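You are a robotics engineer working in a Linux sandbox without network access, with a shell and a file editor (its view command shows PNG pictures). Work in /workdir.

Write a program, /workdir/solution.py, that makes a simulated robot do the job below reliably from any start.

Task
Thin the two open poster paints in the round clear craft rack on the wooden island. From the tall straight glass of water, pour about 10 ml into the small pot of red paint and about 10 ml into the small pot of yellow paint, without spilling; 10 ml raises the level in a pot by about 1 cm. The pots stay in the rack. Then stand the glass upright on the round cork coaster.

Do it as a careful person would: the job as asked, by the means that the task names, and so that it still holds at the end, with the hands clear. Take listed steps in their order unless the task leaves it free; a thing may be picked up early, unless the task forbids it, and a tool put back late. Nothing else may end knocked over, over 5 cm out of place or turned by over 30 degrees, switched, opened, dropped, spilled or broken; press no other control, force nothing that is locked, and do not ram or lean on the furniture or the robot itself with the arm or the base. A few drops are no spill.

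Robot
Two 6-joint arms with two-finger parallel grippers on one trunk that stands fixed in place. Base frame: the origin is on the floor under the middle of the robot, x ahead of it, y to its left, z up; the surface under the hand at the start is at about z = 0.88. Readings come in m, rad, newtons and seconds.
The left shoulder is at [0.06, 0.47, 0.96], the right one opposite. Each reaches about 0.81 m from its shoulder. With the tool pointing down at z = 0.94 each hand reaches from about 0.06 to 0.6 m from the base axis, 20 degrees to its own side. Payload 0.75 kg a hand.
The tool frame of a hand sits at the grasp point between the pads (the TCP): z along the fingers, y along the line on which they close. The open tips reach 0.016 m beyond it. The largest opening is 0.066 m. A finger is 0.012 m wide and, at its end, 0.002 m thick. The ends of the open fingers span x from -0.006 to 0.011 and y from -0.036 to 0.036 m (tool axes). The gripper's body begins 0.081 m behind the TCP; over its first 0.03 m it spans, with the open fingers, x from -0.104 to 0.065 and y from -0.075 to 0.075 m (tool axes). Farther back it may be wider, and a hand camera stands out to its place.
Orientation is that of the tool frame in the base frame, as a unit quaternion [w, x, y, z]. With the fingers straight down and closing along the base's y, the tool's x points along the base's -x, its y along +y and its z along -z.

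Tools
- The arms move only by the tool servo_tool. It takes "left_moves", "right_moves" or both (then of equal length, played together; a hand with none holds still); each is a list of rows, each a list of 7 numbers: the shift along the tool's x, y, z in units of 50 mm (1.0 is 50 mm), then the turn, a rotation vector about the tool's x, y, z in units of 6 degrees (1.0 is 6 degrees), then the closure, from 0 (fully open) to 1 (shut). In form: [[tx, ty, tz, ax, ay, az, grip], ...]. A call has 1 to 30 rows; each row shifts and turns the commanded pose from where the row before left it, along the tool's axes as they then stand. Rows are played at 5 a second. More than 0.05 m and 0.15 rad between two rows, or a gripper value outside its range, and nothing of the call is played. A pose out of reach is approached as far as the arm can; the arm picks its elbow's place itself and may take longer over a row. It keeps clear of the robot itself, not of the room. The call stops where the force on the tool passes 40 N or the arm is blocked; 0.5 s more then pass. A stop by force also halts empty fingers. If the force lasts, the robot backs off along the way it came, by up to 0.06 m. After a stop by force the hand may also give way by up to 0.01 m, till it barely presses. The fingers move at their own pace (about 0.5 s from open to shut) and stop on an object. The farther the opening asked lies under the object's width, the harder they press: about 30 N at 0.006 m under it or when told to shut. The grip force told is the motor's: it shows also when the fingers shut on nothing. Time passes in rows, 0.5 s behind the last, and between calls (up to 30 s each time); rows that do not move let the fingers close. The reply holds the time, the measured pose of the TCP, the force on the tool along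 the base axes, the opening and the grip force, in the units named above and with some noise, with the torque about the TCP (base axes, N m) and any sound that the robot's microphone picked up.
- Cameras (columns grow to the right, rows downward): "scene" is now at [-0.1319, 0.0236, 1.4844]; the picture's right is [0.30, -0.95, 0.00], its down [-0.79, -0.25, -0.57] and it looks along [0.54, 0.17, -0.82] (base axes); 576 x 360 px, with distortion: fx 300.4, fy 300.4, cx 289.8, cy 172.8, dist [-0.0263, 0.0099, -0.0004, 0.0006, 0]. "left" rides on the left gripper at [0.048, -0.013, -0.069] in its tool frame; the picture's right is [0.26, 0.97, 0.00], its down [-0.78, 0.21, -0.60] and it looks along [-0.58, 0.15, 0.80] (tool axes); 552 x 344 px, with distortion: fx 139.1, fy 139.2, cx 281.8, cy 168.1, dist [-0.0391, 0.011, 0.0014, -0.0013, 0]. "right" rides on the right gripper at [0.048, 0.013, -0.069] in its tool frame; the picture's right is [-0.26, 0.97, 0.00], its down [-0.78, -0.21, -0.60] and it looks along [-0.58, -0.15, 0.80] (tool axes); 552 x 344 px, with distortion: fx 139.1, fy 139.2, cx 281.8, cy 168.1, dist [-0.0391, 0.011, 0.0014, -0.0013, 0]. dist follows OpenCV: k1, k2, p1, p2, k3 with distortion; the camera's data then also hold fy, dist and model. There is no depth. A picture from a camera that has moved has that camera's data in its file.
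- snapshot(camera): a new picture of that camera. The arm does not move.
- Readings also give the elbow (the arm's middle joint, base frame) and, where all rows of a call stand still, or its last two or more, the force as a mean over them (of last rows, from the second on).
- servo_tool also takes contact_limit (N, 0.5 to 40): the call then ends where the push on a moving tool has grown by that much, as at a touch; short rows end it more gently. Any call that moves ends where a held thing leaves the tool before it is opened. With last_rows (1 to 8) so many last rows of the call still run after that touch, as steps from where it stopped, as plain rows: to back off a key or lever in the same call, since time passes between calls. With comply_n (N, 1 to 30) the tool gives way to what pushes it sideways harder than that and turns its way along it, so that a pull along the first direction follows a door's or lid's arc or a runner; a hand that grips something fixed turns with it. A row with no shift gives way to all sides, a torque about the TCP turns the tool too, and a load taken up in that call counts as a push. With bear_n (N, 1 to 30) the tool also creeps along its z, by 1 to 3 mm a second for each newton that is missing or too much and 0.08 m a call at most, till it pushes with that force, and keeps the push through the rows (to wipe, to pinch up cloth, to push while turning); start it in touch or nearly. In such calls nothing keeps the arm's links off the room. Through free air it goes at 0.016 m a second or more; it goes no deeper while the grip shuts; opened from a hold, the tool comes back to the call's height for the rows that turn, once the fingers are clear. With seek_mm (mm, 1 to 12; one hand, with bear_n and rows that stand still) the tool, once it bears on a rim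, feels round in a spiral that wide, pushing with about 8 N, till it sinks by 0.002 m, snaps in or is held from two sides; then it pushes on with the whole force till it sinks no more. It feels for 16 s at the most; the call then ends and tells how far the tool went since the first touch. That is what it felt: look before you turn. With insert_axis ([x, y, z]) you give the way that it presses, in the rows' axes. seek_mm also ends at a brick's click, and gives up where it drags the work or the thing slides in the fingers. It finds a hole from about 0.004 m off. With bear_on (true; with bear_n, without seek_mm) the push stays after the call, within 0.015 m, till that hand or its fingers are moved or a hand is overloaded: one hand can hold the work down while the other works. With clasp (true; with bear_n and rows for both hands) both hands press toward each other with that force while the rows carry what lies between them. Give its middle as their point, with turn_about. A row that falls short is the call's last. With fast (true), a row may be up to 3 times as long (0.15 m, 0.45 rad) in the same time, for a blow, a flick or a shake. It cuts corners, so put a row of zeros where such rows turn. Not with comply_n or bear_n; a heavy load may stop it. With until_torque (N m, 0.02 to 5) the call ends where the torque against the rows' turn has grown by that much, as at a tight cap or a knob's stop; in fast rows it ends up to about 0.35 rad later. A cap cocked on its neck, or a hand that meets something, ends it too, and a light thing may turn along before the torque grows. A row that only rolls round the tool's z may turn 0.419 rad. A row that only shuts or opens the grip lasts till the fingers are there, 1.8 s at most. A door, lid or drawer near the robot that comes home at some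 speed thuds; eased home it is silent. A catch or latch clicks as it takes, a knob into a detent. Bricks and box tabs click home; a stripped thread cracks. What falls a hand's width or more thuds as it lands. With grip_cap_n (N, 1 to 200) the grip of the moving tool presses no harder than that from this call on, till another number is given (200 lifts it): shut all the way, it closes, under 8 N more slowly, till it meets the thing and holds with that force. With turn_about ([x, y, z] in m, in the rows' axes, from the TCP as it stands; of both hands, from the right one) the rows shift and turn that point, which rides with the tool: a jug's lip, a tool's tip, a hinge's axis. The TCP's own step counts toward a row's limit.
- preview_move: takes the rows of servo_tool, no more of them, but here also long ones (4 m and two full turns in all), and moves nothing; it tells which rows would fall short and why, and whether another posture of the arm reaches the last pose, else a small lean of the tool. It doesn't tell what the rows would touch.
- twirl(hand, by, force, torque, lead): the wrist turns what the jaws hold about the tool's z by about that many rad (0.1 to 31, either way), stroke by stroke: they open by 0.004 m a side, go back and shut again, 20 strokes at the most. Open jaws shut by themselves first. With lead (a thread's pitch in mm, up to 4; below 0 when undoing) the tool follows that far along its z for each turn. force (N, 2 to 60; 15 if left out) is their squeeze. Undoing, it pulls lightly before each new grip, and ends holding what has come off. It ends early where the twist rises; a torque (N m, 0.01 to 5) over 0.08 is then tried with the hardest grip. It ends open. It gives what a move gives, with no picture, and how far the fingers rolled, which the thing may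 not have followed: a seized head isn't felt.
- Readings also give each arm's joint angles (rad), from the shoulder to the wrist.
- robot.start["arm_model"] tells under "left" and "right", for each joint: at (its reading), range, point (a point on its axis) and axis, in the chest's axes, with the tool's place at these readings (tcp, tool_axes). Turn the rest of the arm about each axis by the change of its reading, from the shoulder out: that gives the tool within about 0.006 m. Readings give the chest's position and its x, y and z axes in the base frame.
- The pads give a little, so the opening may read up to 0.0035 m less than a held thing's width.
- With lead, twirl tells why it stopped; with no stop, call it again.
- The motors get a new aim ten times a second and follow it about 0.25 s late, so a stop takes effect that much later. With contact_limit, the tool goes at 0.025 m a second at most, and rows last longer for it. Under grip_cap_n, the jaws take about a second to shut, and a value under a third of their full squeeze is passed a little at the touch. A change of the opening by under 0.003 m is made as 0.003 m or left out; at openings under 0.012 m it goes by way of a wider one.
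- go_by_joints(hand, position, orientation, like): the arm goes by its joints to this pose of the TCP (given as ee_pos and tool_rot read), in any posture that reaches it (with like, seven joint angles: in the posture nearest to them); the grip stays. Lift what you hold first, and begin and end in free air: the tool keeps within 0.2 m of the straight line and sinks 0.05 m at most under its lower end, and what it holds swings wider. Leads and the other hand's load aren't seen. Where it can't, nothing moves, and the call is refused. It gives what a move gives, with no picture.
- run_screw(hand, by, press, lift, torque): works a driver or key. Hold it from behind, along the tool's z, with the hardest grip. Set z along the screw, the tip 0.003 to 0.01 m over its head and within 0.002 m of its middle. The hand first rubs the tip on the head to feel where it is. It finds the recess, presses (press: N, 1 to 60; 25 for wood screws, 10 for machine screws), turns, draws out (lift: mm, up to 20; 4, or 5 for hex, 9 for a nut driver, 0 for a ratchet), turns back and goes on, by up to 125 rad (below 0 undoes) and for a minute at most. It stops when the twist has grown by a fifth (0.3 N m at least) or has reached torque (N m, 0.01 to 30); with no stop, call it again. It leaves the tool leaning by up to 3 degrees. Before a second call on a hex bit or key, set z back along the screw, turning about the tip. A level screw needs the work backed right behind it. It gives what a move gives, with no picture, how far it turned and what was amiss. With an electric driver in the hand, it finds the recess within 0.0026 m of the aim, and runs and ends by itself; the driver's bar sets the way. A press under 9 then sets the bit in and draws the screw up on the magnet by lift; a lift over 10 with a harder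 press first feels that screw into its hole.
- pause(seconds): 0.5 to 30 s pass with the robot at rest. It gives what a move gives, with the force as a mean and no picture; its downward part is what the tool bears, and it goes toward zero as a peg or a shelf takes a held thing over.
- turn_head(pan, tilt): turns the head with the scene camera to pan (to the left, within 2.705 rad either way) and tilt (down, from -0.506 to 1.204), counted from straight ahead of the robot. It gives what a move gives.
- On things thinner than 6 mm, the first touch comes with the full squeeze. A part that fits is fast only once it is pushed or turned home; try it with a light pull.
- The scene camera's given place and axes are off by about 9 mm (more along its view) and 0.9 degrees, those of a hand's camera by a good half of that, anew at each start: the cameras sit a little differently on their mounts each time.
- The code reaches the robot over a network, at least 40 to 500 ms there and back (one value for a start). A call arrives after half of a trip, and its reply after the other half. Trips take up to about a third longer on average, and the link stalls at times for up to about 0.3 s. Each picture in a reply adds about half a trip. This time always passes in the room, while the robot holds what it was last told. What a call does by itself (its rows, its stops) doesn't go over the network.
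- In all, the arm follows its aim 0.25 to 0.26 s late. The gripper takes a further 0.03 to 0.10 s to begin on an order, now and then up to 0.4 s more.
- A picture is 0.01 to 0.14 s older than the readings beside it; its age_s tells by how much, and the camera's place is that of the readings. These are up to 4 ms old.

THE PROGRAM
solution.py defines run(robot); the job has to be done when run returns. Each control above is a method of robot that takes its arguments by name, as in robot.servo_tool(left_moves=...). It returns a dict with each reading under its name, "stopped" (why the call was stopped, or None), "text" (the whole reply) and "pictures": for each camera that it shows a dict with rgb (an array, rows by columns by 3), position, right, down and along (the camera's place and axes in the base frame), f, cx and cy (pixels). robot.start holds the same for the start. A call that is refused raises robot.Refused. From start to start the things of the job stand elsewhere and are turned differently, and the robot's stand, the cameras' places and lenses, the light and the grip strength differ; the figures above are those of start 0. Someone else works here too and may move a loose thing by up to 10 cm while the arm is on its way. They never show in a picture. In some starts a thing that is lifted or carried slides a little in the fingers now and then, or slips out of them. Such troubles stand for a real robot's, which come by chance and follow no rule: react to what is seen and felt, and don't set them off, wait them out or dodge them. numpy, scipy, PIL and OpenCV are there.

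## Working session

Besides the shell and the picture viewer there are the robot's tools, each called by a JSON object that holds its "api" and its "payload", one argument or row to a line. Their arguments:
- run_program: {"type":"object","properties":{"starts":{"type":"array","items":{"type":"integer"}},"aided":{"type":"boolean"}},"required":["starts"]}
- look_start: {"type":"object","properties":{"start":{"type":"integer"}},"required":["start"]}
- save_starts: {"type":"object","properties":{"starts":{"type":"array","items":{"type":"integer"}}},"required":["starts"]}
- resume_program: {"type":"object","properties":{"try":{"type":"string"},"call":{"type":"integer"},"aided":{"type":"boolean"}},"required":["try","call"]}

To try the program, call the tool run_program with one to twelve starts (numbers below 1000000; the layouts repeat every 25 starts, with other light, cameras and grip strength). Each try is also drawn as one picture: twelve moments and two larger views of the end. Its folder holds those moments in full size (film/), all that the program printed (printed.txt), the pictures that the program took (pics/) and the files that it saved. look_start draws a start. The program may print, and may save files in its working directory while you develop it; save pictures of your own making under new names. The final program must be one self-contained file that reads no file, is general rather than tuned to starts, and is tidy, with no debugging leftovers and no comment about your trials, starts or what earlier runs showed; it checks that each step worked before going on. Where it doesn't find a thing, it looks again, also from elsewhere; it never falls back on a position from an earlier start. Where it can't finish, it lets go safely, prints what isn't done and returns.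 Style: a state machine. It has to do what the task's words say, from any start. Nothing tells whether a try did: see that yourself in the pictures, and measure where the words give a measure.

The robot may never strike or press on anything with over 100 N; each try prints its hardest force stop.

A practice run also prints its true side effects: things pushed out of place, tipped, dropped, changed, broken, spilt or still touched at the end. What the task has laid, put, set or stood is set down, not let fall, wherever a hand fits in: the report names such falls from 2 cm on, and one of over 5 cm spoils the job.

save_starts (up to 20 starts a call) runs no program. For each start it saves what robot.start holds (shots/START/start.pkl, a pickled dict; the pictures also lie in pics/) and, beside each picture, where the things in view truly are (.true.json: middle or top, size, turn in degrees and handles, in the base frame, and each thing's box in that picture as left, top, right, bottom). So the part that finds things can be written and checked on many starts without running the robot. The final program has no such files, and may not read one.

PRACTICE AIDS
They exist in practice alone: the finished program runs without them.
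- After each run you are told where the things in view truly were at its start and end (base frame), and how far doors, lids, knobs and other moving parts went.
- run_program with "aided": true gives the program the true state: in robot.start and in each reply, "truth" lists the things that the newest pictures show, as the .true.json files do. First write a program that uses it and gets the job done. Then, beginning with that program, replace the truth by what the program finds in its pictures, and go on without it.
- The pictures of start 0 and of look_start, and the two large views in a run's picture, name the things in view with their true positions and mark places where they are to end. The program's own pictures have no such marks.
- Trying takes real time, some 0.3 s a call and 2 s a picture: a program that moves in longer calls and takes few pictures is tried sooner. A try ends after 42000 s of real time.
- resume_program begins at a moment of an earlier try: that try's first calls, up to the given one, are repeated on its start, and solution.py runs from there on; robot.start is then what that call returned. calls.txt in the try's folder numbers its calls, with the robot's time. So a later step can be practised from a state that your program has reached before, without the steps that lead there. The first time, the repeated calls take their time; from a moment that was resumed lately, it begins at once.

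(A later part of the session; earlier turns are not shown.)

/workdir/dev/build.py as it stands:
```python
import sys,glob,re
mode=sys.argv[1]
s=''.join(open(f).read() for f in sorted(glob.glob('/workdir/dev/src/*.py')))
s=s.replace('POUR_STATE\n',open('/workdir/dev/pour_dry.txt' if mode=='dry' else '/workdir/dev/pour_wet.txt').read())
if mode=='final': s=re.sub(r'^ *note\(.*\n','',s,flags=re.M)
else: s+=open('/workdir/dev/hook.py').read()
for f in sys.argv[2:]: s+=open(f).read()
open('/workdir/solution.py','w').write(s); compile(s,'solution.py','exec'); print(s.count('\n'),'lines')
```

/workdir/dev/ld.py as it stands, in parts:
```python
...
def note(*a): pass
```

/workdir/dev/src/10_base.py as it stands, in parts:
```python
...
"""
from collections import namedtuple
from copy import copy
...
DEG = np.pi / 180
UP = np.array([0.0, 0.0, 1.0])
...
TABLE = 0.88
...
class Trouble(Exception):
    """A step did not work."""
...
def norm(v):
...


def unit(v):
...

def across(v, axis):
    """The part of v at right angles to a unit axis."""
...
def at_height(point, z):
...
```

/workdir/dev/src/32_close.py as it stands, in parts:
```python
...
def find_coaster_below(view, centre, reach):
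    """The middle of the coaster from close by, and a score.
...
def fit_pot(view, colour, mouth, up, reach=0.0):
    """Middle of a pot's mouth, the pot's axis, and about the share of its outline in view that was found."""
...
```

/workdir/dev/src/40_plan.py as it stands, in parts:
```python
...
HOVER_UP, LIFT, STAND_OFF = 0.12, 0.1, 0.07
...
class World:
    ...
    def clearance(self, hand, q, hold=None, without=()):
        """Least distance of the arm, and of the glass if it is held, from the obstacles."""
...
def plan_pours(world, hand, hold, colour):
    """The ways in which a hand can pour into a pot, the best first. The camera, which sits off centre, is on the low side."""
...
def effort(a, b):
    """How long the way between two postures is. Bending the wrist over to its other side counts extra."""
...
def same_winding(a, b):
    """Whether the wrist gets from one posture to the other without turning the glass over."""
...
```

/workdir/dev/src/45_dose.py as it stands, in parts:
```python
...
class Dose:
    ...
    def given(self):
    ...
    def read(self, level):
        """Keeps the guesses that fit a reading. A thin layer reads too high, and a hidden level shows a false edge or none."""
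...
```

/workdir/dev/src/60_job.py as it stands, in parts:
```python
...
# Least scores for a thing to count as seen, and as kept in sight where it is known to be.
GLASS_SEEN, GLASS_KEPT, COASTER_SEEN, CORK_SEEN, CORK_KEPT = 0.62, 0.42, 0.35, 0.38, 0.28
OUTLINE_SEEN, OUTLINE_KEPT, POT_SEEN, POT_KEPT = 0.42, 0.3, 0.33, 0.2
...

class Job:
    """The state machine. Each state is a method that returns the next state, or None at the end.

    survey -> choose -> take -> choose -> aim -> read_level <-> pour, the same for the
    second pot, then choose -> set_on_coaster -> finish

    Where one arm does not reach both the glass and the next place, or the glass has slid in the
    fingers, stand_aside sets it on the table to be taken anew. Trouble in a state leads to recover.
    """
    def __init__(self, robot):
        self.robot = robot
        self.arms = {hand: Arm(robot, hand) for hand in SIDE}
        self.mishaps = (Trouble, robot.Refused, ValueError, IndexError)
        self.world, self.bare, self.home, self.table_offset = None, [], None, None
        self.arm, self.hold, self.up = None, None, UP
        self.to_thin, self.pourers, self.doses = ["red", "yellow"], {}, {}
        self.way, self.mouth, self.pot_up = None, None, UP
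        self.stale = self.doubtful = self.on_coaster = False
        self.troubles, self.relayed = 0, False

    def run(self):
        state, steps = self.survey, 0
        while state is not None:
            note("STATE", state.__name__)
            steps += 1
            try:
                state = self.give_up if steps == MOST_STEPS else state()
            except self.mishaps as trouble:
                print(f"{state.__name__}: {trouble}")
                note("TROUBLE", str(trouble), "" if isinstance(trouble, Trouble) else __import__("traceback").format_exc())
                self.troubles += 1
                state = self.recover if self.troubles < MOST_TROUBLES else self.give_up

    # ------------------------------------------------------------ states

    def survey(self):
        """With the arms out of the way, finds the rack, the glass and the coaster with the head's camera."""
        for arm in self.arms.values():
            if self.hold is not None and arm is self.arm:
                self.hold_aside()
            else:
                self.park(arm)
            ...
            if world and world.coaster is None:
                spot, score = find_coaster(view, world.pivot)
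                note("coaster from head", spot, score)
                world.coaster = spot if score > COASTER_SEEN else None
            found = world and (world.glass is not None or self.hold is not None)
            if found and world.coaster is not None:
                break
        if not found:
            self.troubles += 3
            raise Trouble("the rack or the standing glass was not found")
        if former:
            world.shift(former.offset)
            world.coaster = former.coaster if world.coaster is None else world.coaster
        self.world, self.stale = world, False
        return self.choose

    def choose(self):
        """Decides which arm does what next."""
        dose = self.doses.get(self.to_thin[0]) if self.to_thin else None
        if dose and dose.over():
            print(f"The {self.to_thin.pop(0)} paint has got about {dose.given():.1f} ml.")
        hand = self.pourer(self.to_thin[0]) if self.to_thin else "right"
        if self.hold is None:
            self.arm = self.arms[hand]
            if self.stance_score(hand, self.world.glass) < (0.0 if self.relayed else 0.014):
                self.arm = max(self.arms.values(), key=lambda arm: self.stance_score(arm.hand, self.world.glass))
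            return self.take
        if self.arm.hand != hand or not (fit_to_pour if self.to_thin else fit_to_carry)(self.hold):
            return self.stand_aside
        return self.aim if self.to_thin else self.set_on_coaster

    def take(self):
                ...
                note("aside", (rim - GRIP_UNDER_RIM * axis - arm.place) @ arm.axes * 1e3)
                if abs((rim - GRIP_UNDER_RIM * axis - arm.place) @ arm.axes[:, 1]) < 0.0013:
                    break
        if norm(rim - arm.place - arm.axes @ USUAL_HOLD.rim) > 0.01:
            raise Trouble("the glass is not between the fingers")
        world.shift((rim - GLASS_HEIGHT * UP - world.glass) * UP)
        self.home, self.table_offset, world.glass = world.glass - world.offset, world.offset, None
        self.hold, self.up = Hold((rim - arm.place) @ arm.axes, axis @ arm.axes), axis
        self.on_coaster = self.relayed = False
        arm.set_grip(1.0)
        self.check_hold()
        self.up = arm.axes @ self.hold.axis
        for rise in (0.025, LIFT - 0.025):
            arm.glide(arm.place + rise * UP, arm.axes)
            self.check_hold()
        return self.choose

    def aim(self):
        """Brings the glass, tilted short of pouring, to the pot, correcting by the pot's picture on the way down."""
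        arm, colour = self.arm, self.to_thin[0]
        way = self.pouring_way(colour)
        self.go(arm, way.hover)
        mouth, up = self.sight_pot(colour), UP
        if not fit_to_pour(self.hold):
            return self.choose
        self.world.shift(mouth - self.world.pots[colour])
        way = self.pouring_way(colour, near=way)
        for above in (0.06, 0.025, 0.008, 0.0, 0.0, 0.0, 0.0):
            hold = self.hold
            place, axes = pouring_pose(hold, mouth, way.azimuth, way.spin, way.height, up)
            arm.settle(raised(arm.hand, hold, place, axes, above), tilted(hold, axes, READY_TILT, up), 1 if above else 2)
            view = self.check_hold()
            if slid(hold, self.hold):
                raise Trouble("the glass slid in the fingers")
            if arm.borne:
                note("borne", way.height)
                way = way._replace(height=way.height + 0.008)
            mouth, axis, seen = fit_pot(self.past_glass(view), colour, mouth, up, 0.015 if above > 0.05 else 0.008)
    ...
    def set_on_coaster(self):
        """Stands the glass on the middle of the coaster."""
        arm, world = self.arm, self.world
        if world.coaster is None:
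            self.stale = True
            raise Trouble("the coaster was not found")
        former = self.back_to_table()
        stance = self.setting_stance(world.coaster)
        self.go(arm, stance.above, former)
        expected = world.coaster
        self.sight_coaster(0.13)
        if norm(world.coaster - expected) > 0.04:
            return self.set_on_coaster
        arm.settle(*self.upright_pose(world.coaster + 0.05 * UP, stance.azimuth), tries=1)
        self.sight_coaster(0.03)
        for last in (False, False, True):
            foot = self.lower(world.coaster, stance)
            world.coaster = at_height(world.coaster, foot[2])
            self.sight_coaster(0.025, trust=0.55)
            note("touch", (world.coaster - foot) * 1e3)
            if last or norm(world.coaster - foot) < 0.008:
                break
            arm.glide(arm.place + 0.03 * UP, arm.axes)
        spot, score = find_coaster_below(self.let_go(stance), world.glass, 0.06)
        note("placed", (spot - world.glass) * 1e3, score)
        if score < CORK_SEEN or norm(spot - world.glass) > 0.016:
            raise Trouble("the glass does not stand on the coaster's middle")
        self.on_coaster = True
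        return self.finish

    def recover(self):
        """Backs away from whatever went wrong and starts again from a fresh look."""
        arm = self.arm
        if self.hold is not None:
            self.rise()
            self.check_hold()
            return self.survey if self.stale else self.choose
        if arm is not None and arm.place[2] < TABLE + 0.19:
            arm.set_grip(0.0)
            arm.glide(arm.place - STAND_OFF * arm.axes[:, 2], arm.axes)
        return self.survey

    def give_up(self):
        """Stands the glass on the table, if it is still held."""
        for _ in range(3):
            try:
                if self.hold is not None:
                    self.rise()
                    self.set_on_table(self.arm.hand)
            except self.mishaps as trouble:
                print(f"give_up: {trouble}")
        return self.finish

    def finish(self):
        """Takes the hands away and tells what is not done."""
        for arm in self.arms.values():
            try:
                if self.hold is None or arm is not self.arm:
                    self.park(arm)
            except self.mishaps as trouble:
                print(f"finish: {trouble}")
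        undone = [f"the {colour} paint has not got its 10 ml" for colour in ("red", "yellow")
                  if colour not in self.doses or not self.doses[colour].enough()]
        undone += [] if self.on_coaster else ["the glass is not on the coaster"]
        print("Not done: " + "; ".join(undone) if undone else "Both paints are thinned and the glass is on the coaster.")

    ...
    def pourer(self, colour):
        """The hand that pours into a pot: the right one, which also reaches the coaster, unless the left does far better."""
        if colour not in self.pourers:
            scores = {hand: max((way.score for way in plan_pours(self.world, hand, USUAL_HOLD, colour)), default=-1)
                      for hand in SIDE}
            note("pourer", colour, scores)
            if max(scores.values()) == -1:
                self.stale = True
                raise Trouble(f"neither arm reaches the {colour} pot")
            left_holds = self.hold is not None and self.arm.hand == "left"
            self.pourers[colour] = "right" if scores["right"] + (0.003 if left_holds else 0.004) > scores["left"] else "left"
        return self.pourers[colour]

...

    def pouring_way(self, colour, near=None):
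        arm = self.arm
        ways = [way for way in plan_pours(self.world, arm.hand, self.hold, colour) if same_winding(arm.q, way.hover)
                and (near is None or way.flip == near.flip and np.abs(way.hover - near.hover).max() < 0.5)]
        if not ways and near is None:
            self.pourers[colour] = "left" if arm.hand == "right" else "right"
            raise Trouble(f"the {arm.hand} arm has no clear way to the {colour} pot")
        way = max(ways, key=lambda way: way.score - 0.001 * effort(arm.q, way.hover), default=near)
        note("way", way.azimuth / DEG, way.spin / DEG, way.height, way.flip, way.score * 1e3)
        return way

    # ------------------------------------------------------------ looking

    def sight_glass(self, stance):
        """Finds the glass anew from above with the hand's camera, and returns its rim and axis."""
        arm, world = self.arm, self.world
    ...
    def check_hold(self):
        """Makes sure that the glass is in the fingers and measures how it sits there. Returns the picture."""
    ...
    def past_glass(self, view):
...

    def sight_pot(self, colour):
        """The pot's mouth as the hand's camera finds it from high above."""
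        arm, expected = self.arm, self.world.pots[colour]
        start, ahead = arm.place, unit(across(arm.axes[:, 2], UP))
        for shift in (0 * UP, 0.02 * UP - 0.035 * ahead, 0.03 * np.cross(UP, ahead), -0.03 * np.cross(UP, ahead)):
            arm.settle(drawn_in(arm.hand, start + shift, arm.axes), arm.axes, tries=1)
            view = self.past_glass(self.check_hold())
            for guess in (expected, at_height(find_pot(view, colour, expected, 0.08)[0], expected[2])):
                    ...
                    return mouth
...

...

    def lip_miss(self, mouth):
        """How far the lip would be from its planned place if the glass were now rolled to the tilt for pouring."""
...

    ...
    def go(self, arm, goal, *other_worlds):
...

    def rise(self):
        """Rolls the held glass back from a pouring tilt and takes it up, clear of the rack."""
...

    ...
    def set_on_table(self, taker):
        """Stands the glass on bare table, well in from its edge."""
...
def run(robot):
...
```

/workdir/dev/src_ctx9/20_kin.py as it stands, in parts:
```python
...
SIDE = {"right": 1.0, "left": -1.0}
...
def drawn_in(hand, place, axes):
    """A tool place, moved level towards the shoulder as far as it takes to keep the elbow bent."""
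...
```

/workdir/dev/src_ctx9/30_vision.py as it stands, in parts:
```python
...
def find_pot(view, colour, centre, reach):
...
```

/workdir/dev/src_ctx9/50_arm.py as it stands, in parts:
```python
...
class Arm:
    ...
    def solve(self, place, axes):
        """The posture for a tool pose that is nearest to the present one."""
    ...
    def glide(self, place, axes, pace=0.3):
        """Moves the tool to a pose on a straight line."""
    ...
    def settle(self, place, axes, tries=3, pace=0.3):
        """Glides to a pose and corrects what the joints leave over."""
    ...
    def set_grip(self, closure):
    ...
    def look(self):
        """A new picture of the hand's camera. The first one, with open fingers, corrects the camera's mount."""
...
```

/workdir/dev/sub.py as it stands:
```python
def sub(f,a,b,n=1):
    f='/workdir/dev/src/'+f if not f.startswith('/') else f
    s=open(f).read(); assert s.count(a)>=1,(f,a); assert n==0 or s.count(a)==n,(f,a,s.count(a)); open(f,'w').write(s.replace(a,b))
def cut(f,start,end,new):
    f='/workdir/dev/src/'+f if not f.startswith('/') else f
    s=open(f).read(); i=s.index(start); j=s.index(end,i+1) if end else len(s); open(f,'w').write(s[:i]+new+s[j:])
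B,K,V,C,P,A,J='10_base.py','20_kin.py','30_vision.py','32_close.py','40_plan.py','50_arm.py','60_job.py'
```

View /workdir/dev/s.png

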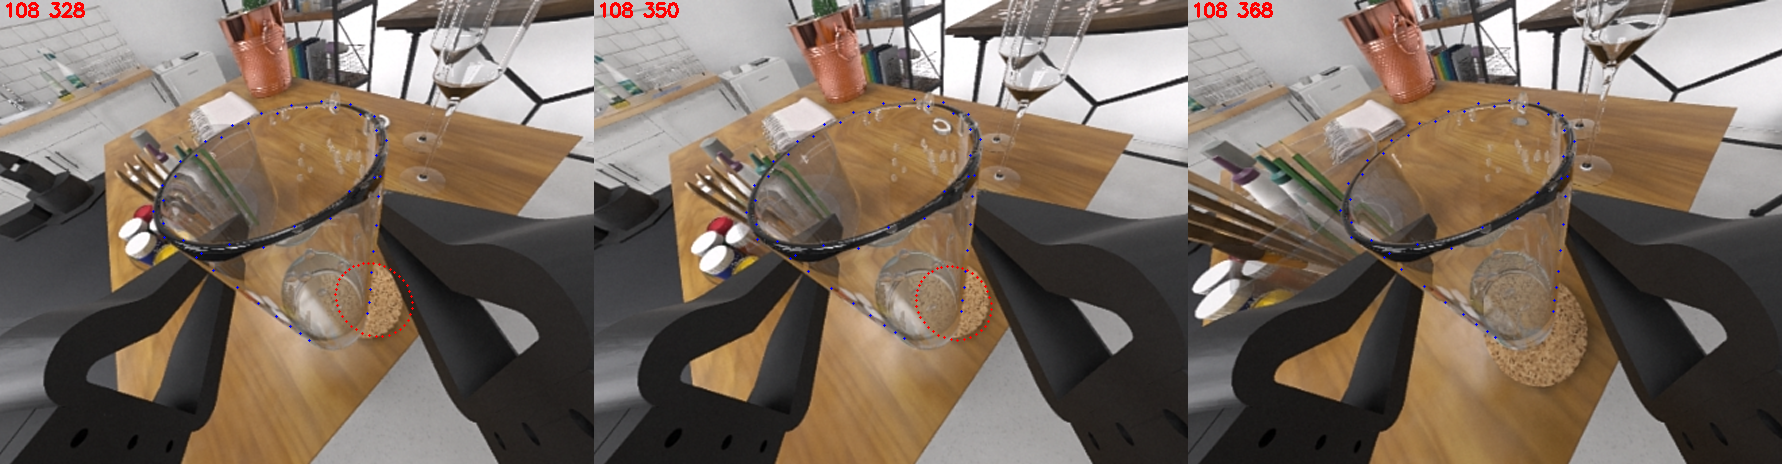

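```bash
cd /workdir/dev && cat > e4.py <<'EOF'
exec(open('sub.py').read())
sub(B,"from collections import namedtuple","from collections import Counter, namedtuple")
cut(J,"GLASS_SEEN, GLASS_KEPT","class Job:",'''GLASS_SEEN, GLASS_KEPT, OUTLINE_SEEN, OUTLINE_KEPT = 0.62, 0.42, 0.42, 0.3
COASTER_SEEN, CORK_CLEAR, CORK_SEEN, CORK_KEPT = 0.35, 0.52, 0.38, 0.28
POT_SEEN, POT_KEPT = 0.33, 0.2

MOST_AIMS, MOST_TROUBLES, MOST_STEPS = 3, 18, 200


''')
sub(J,'''        self.way, self.mouth, self.pot_up = None, None, UP
''','''        self.way, self.mouth, self.pot_up = None, None, UP
        self.tried, self.setbacks = [], Counter()
''')
cut(J,"    def run(self):","    # ------------------------------------------------------------ states",'''    def run(self):
        state, steps = self.survey, 0
        while state is not None:
            steps += 1
            if (steps > MOST_STEPS or self.troubles > MOST_TROUBLES) and state != self.finish:
                state = self.give_up
            note("STATE", state.__name__)
            try:
                state = state()
            except self.mishaps as trouble:
                print(f"{state.__name__}: {trouble}")
                note("TROUBLE", str(trouble), "" if isinstance(trouble, Trouble) else __import__("traceback").format_exc())
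                self.troubles += 1
                state = self.recover

''')
sub(J,"            self.troubles += 3\n","            self.troubles += 4\n")
sub(J,'''paint has got about {dose.given():.1f} ml.")
''','''paint has got about {dose.given():.1f} ml.")
            self.tried = []
''')
sub(J,"        self.on_coaster = self.relayed = False\n","        self.on_coaster, self.relayed, self.tried = False, False, []\n")
sub(J,'''        way = self.pouring_way(colour)
        self.go(arm, way.hover)
''','''        way = self.pouring_way(colour)
        if way is None or len(self.tried) >= MOST_AIMS:
            print(f"aim: the {arm.hand} hand's grip does not serve for the {colour} pot")
            self.troubles += 2
            self.setbacks[arm.hand, colour] += 1
            del self.pourers[colour]
            return self.stand_aside
        self.tried.append(way)
        self.go(arm, way.hover)
''')
cut(J,"    def pouring_way(self","    # ------------------------------------------------------------ looking",'''    def pouring_way(self, colour, near=None):
        """The best way to pour with the present grip, or None. It shuns the ways that have failed, or stays near a given one."""
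        arm = self.arm
        ways = [way for way in plan_pours(self.world, arm.hand, self.hold, colour) if same_winding(arm.q, way.hover)
                and (near is None or way.flip == near.flip and np.abs(way.hover - near.hover).max() < 0.5)]

        def worth(way):
            failures = sum(abs(way.azimuth - old.azimuth) < 10 * DEG and way.spin == old.spin
                           for old in self.tried if old is not near)
            return way.score - 0.001 * effort(arm.q, way.hover) - 0.002 * failures

        note("way", *([(w.azimuth / DEG, w.spin / DEG, w.height, w.flip, w.score * 1e3) for w in [max(ways, key=worth, default=near)] if w] or [(0, 0, 0)])[0])
        return max(ways, key=worth, default=near)

''')
sub(J,'''            self.pourers[colour] = "right" if scores["right"] + (0.003 if left_holds else 0.004) > scores["left"] else "left"
''','''            scores["right"] += 0.003 if left_holds else 0.004
            self.pourers[colour] = max(SIDE, key=lambda hand: scores[hand] - 0.003 * self.setbacks[hand, colour])
''')
cut(J,"    def sight_pot(self, colour):","    def lip_miss(",'''    def look_round(self, *shifts):
        """Pictures past the held glass: from here, then from where the hand has room, so far ahead, to the left and up."""
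        arm = self.arm
        start, axes, ahead = arm.place, arm.axes, unit(across(arm.axes[:, 2], UP))
        yield self.past_glass(self.check_hold())
        for shift in np.array(shifts) @ [ahead, np.cross(UP, ahead), UP]:
            place = drawn_in(arm.hand, start + shift, axes)
            if self.world.clearance(arm.hand, arm.solve(place, axes), self.hold) > 0.01:
                arm.settle(place, axes, tries=1)
                yield self.past_glass(self.check_hold())

    def sight_pot(self, colour):
        """The pot's mouth as the hand's camera finds it from high above."""
        expected = self.world.pots[colour]
        for view in self.look_round((-0.035, 0, 0.02), (0, 0.03, 0.01), (0, -0.03, 0.01)):
            for guess in (expected, at_height(find_pot(view, colour, expected, 0.08)[0], expected[2])):
                mouth, _, seen = fit_pot(view, colour, guess, UP, 0.045)
                note("sight pot", (mouth - expected) * 1e3, seen)
                if seen > (POT_KEPT if colour in self.doses else POT_SEEN) and norm(mouth - expected) < 0.07:
                    return mouth
        self.stale = True
        raise Trouble(f"the hand's camera does not show the {colour} pot")

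    def sight_coaster(self):
        """The coaster's middle as the hand's camera finds it from above, where the glass may hide most of it."""
        sights = []
        for view in self.look_round((0.045, 0, 0), (0.02, -0.04, 0), (0.02, 0.04, 0)):
            sights.append(find_coaster_below(view, self.world.coaster, 0.13))
            note("coaster", sights[-1][0] * 1e3, sights[-1][1])
            if sights[-1][1] > CORK_CLEAR:
                break
        spot, score = max(sights, key=lambda sight: sight[1])
        if score < CORK_SEEN:
            self.stale = True
            raise Trouble("the hand's camera does not show the coaster")
        return spot

    def follow_coaster(self, reach):
        """Makes sure that the coaster is still under the glass, and corrects its place if it shows clearly."""
        spot, score = find_coaster_below(self.past_glass(self.check_hold()), self.world.coaster, reach)
        note("coaster", spot * 1e3, score)
        if score < CORK_KEPT:
            self.stale = True
            raise Trouble("the coaster is not under the glass")
        if score > CORK_CLEAR:
            self.world.coaster = spot

''')
sub(J,'''        expected = world.coaster
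        self.sight_coaster(0.13)
''','''        expected, world.coaster = world.coaster, self.sight_coaster()
''')
sub(J,"self.sight_coaster(0.03)","self.follow_coaster(0.03)")
sub(J,"self.sight_coaster(0.025, trust=0.55)","self.follow_coaster(0.025)")
cut(J,"    def recover(self):","    def finish(self):",'''    def recover(self):
        """Backs away from whatever went wrong and starts again from a fresh look."""
        self.back_away()
        if self.hold is None:
            return self.survey
        self.check_hold()
        return self.survey if self.stale else self.choose

    def give_up(self):
        """Stands the glass on the table, if it is still held."""
        for _ in range(3):
            try:
                self.back_away()
                if self.hold is not None:
                    self.set_on_table(self.arm.hand)
                break
            except self.mishaps as trouble:
                print(f"give_up: {trouble}")
        return self.finish

''')
sub(J,'''    def rise(self):''','''    def back_away(self):
        """Takes the held glass up, or draws the open fingers back from the standing one."""
        arm = self.arm
        if self.hold is not None:
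            self.rise()
        elif arm is not None and arm.place[2] < TABLE + 0.19:
            arm.set_grip(0.0)
            arm.glide(arm.place - STAND_OFF * arm.axes[:, 2], arm.axes)

    def rise(self):''')
EOF
python e4.py && python build.py wet && sed -n 1,130p src/60_job.py
```

```text
1736 lines
# ---------------------------------------------------------------- the job

HEAD_POSES = ((-0.05, 0.85), (-0.4, 0.75), (0.3, 0.9), (-0.15, 0.6), (-0.2, 1.1))

# Least scores for a thing to count as seen, and as kept in sight where it is known to be.
GLASS_SEEN, GLASS_KEPT, OUTLINE_SEEN, OUTLINE_KEPT = 0.62, 0.42, 0.42, 0.3
COASTER_SEEN, CORK_CLEAR, CORK_SEEN, CORK_KEPT = 0.35, 0.52, 0.38, 0.28
POT_SEEN, POT_KEPT = 0.33, 0.2

MOST_AIMS, MOST_TROUBLES, MOST_STEPS = 3, 18, 200


class Job:
    """The state machine. Each state is a method that returns the next state, or None at the end.

    survey -> choose -> take -> choose -> aim -> read_level <-> pour, the same for the
    second pot, then choose -> set_on_coaster -> finish

    Where one arm does not reach both the glass and the next place, or the glass has slid in the
    fingers, stand_aside sets it on the table to be taken anew. Trouble in a state leads to recover.
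    """

    def __init__(self, robot):
        self.robot = robot
        self.arms = {hand: Arm(robot, hand) for hand in SIDE}
        self.mishaps = (Trouble, robot.Refused, ValueError, IndexError)
        self.world, self.bare, self.home, self.table_offset = None, [], None, None
        self.arm, self.hold, self.up = None, None, UP
        self.to_thin, self.pourers, self.doses = ["red", "yellow"], {}, {}
        self.way, self.mouth, self.pot_up = None, None, UP
        self.tried, self.setbacks = [], Counter()
        self.stale = self.doubtful = self.on_coaster = False
        self.troubles, self.relayed = 0, False

    def run(self):
        state, steps = self.survey, 0
        while state is not None:
            steps += 1
            if (steps > MOST_STEPS or self.troubles > MOST_TROUBLES) and state != self.finish:
                state = self.give_up
            note("STATE", state.__name__)
            try:
                state = state()
            except self.mishaps as trouble:
                print(f"{state.__name__}: {trouble}")
                note("TROUBLE", str(trouble), "" if isinstance(trouble, Trouble) else __import__("traceback").format_exc())
                self.troubles += 1
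                state = self.recover

    # ------------------------------------------------------------ states

    def survey(self):
        """With the arms out of the way, finds the rack, the glass and the coaster with the head's camera."""
        for arm in self.arms.values():
            if self.hold is not None and arm is self.arm:
                self.hold_aside()
            else:
                self.park(arm)
        world, former = None, self.world
        for pan, tilt in HEAD_POSES:
            self.robot.turn_head(pan=pan, tilt=tilt)
            view = View(self.robot.snapshot(camera="scene")["pictures"]["scene"])
            rack = None if world else find_rack(view)
            if rack:
                world, self.bare = World(*rack), bare_spots(view)
            if world and world.glass is None and self.hold is None:
                foot, score = find_glass(view, world.pivot)
                note("glass", foot, score)
                known = former and former.glass is not None and norm(foot + former.offset - former.glass) < 0.06
                world.glass = foot if score > (GLASS_KEPT if known else GLASS_SEEN) else None
            if world and world.coaster is None:
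                spot, score = find_coaster(view, world.pivot)
                note("coaster from head", spot, score)
                world.coaster = spot if score > COASTER_SEEN else None
            found = world and (world.glass is not None or self.hold is not None)
            if found and world.coaster is not None:
                break
        if not found:
            self.troubles += 4
            raise Trouble("the rack or the standing glass was not found")
        if former:
            world.shift(former.offset)
            world.coaster = former.coaster if world.coaster is None else world.coaster
        self.world, self.stale = world, False
        return self.choose

    def choose(self):
        """Decides which arm does what next."""
        dose = self.doses.get(self.to_thin[0]) if self.to_thin else None
        if dose and dose.over():
            print(f"The {self.to_thin.pop(0)} paint has got about {dose.given():.1f} ml.")
            self.tried = []
        hand = self.pourer(self.to_thin[0]) if self.to_thin else "right"
        if self.hold is None:
            self.arm = self.arms[hand]
            if self.stance_score(hand, self.world.glass) < (0.0 if self.relayed else 0.014):
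                self.arm = max(self.arms.values(), key=lambda arm: self.stance_score(arm.hand, self.world.glass))
            return self.take
        if self.arm.hand != hand or not (fit_to_pour if self.to_thin else fit_to_carry)(self.hold):
            return self.stand_aside
        return self.aim if self.to_thin else self.set_on_coaster

    def take(self):
        """Takes the glass under its rim and lifts it."""
        arm, world = self.arm, self.world
        if arm.grip:
            arm.set_grip(0.0)
        rim, axis = self.sight_glass(self.taking_stance())
        stance = self.taking_stance()
        self.go(arm, stance.before)
        rim, axis = self.standing_glass(arm.look(), rim, axis, 0.04)
        for distance, looks in ((0.045, 1), (0.03, 4), (0.018, 1), (0.0, 1)):
            for _ in range(looks):
                axes = turn_onto(UP, axis) @ standing_pose(USUAL_HOLD, world.glass, stance.azimuth)[1]
                place = stand_off(rim - axes @ USUAL_HOLD.rim, stance.azimuth, distance)
                arm.settle(place, axes, tries=1 if distance else 2, pace=0.2)
                rim, axis = self.standing_glass(arm.look(), rim, axis, 0.025 if distance > 0.04 else 0.018)
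                note("aside", (rim - GRIP_UNDER_RIM * axis - arm.place) @ arm.axes * 1e3)
                if abs((rim - GRIP_UNDER_RIM * axis - arm.place) @ arm.axes[:, 1]) < 0.0013:
                    break
        if norm(rim - arm.place - arm.axes @ USUAL_HOLD.rim) > 0.01:
            raise Trouble("the glass is not between the fingers")
        world.shift((rim - GLASS_HEIGHT * UP - world.glass) * UP)
        self.home, self.table_offset, world.glass = world.glass - world.offset, world.offset, None
        self.hold, self.up = Hold((rim - arm.place) @ arm.axes, axis @ arm.axes), axis
        self.on_coaster, self.relayed, self.tried = False, False, []
        arm.set_grip(1.0)
        self.check_hold()
        self.up = arm.axes @ self.hold.axis
        for rise in (0.025, LIFT - 0.025):
```

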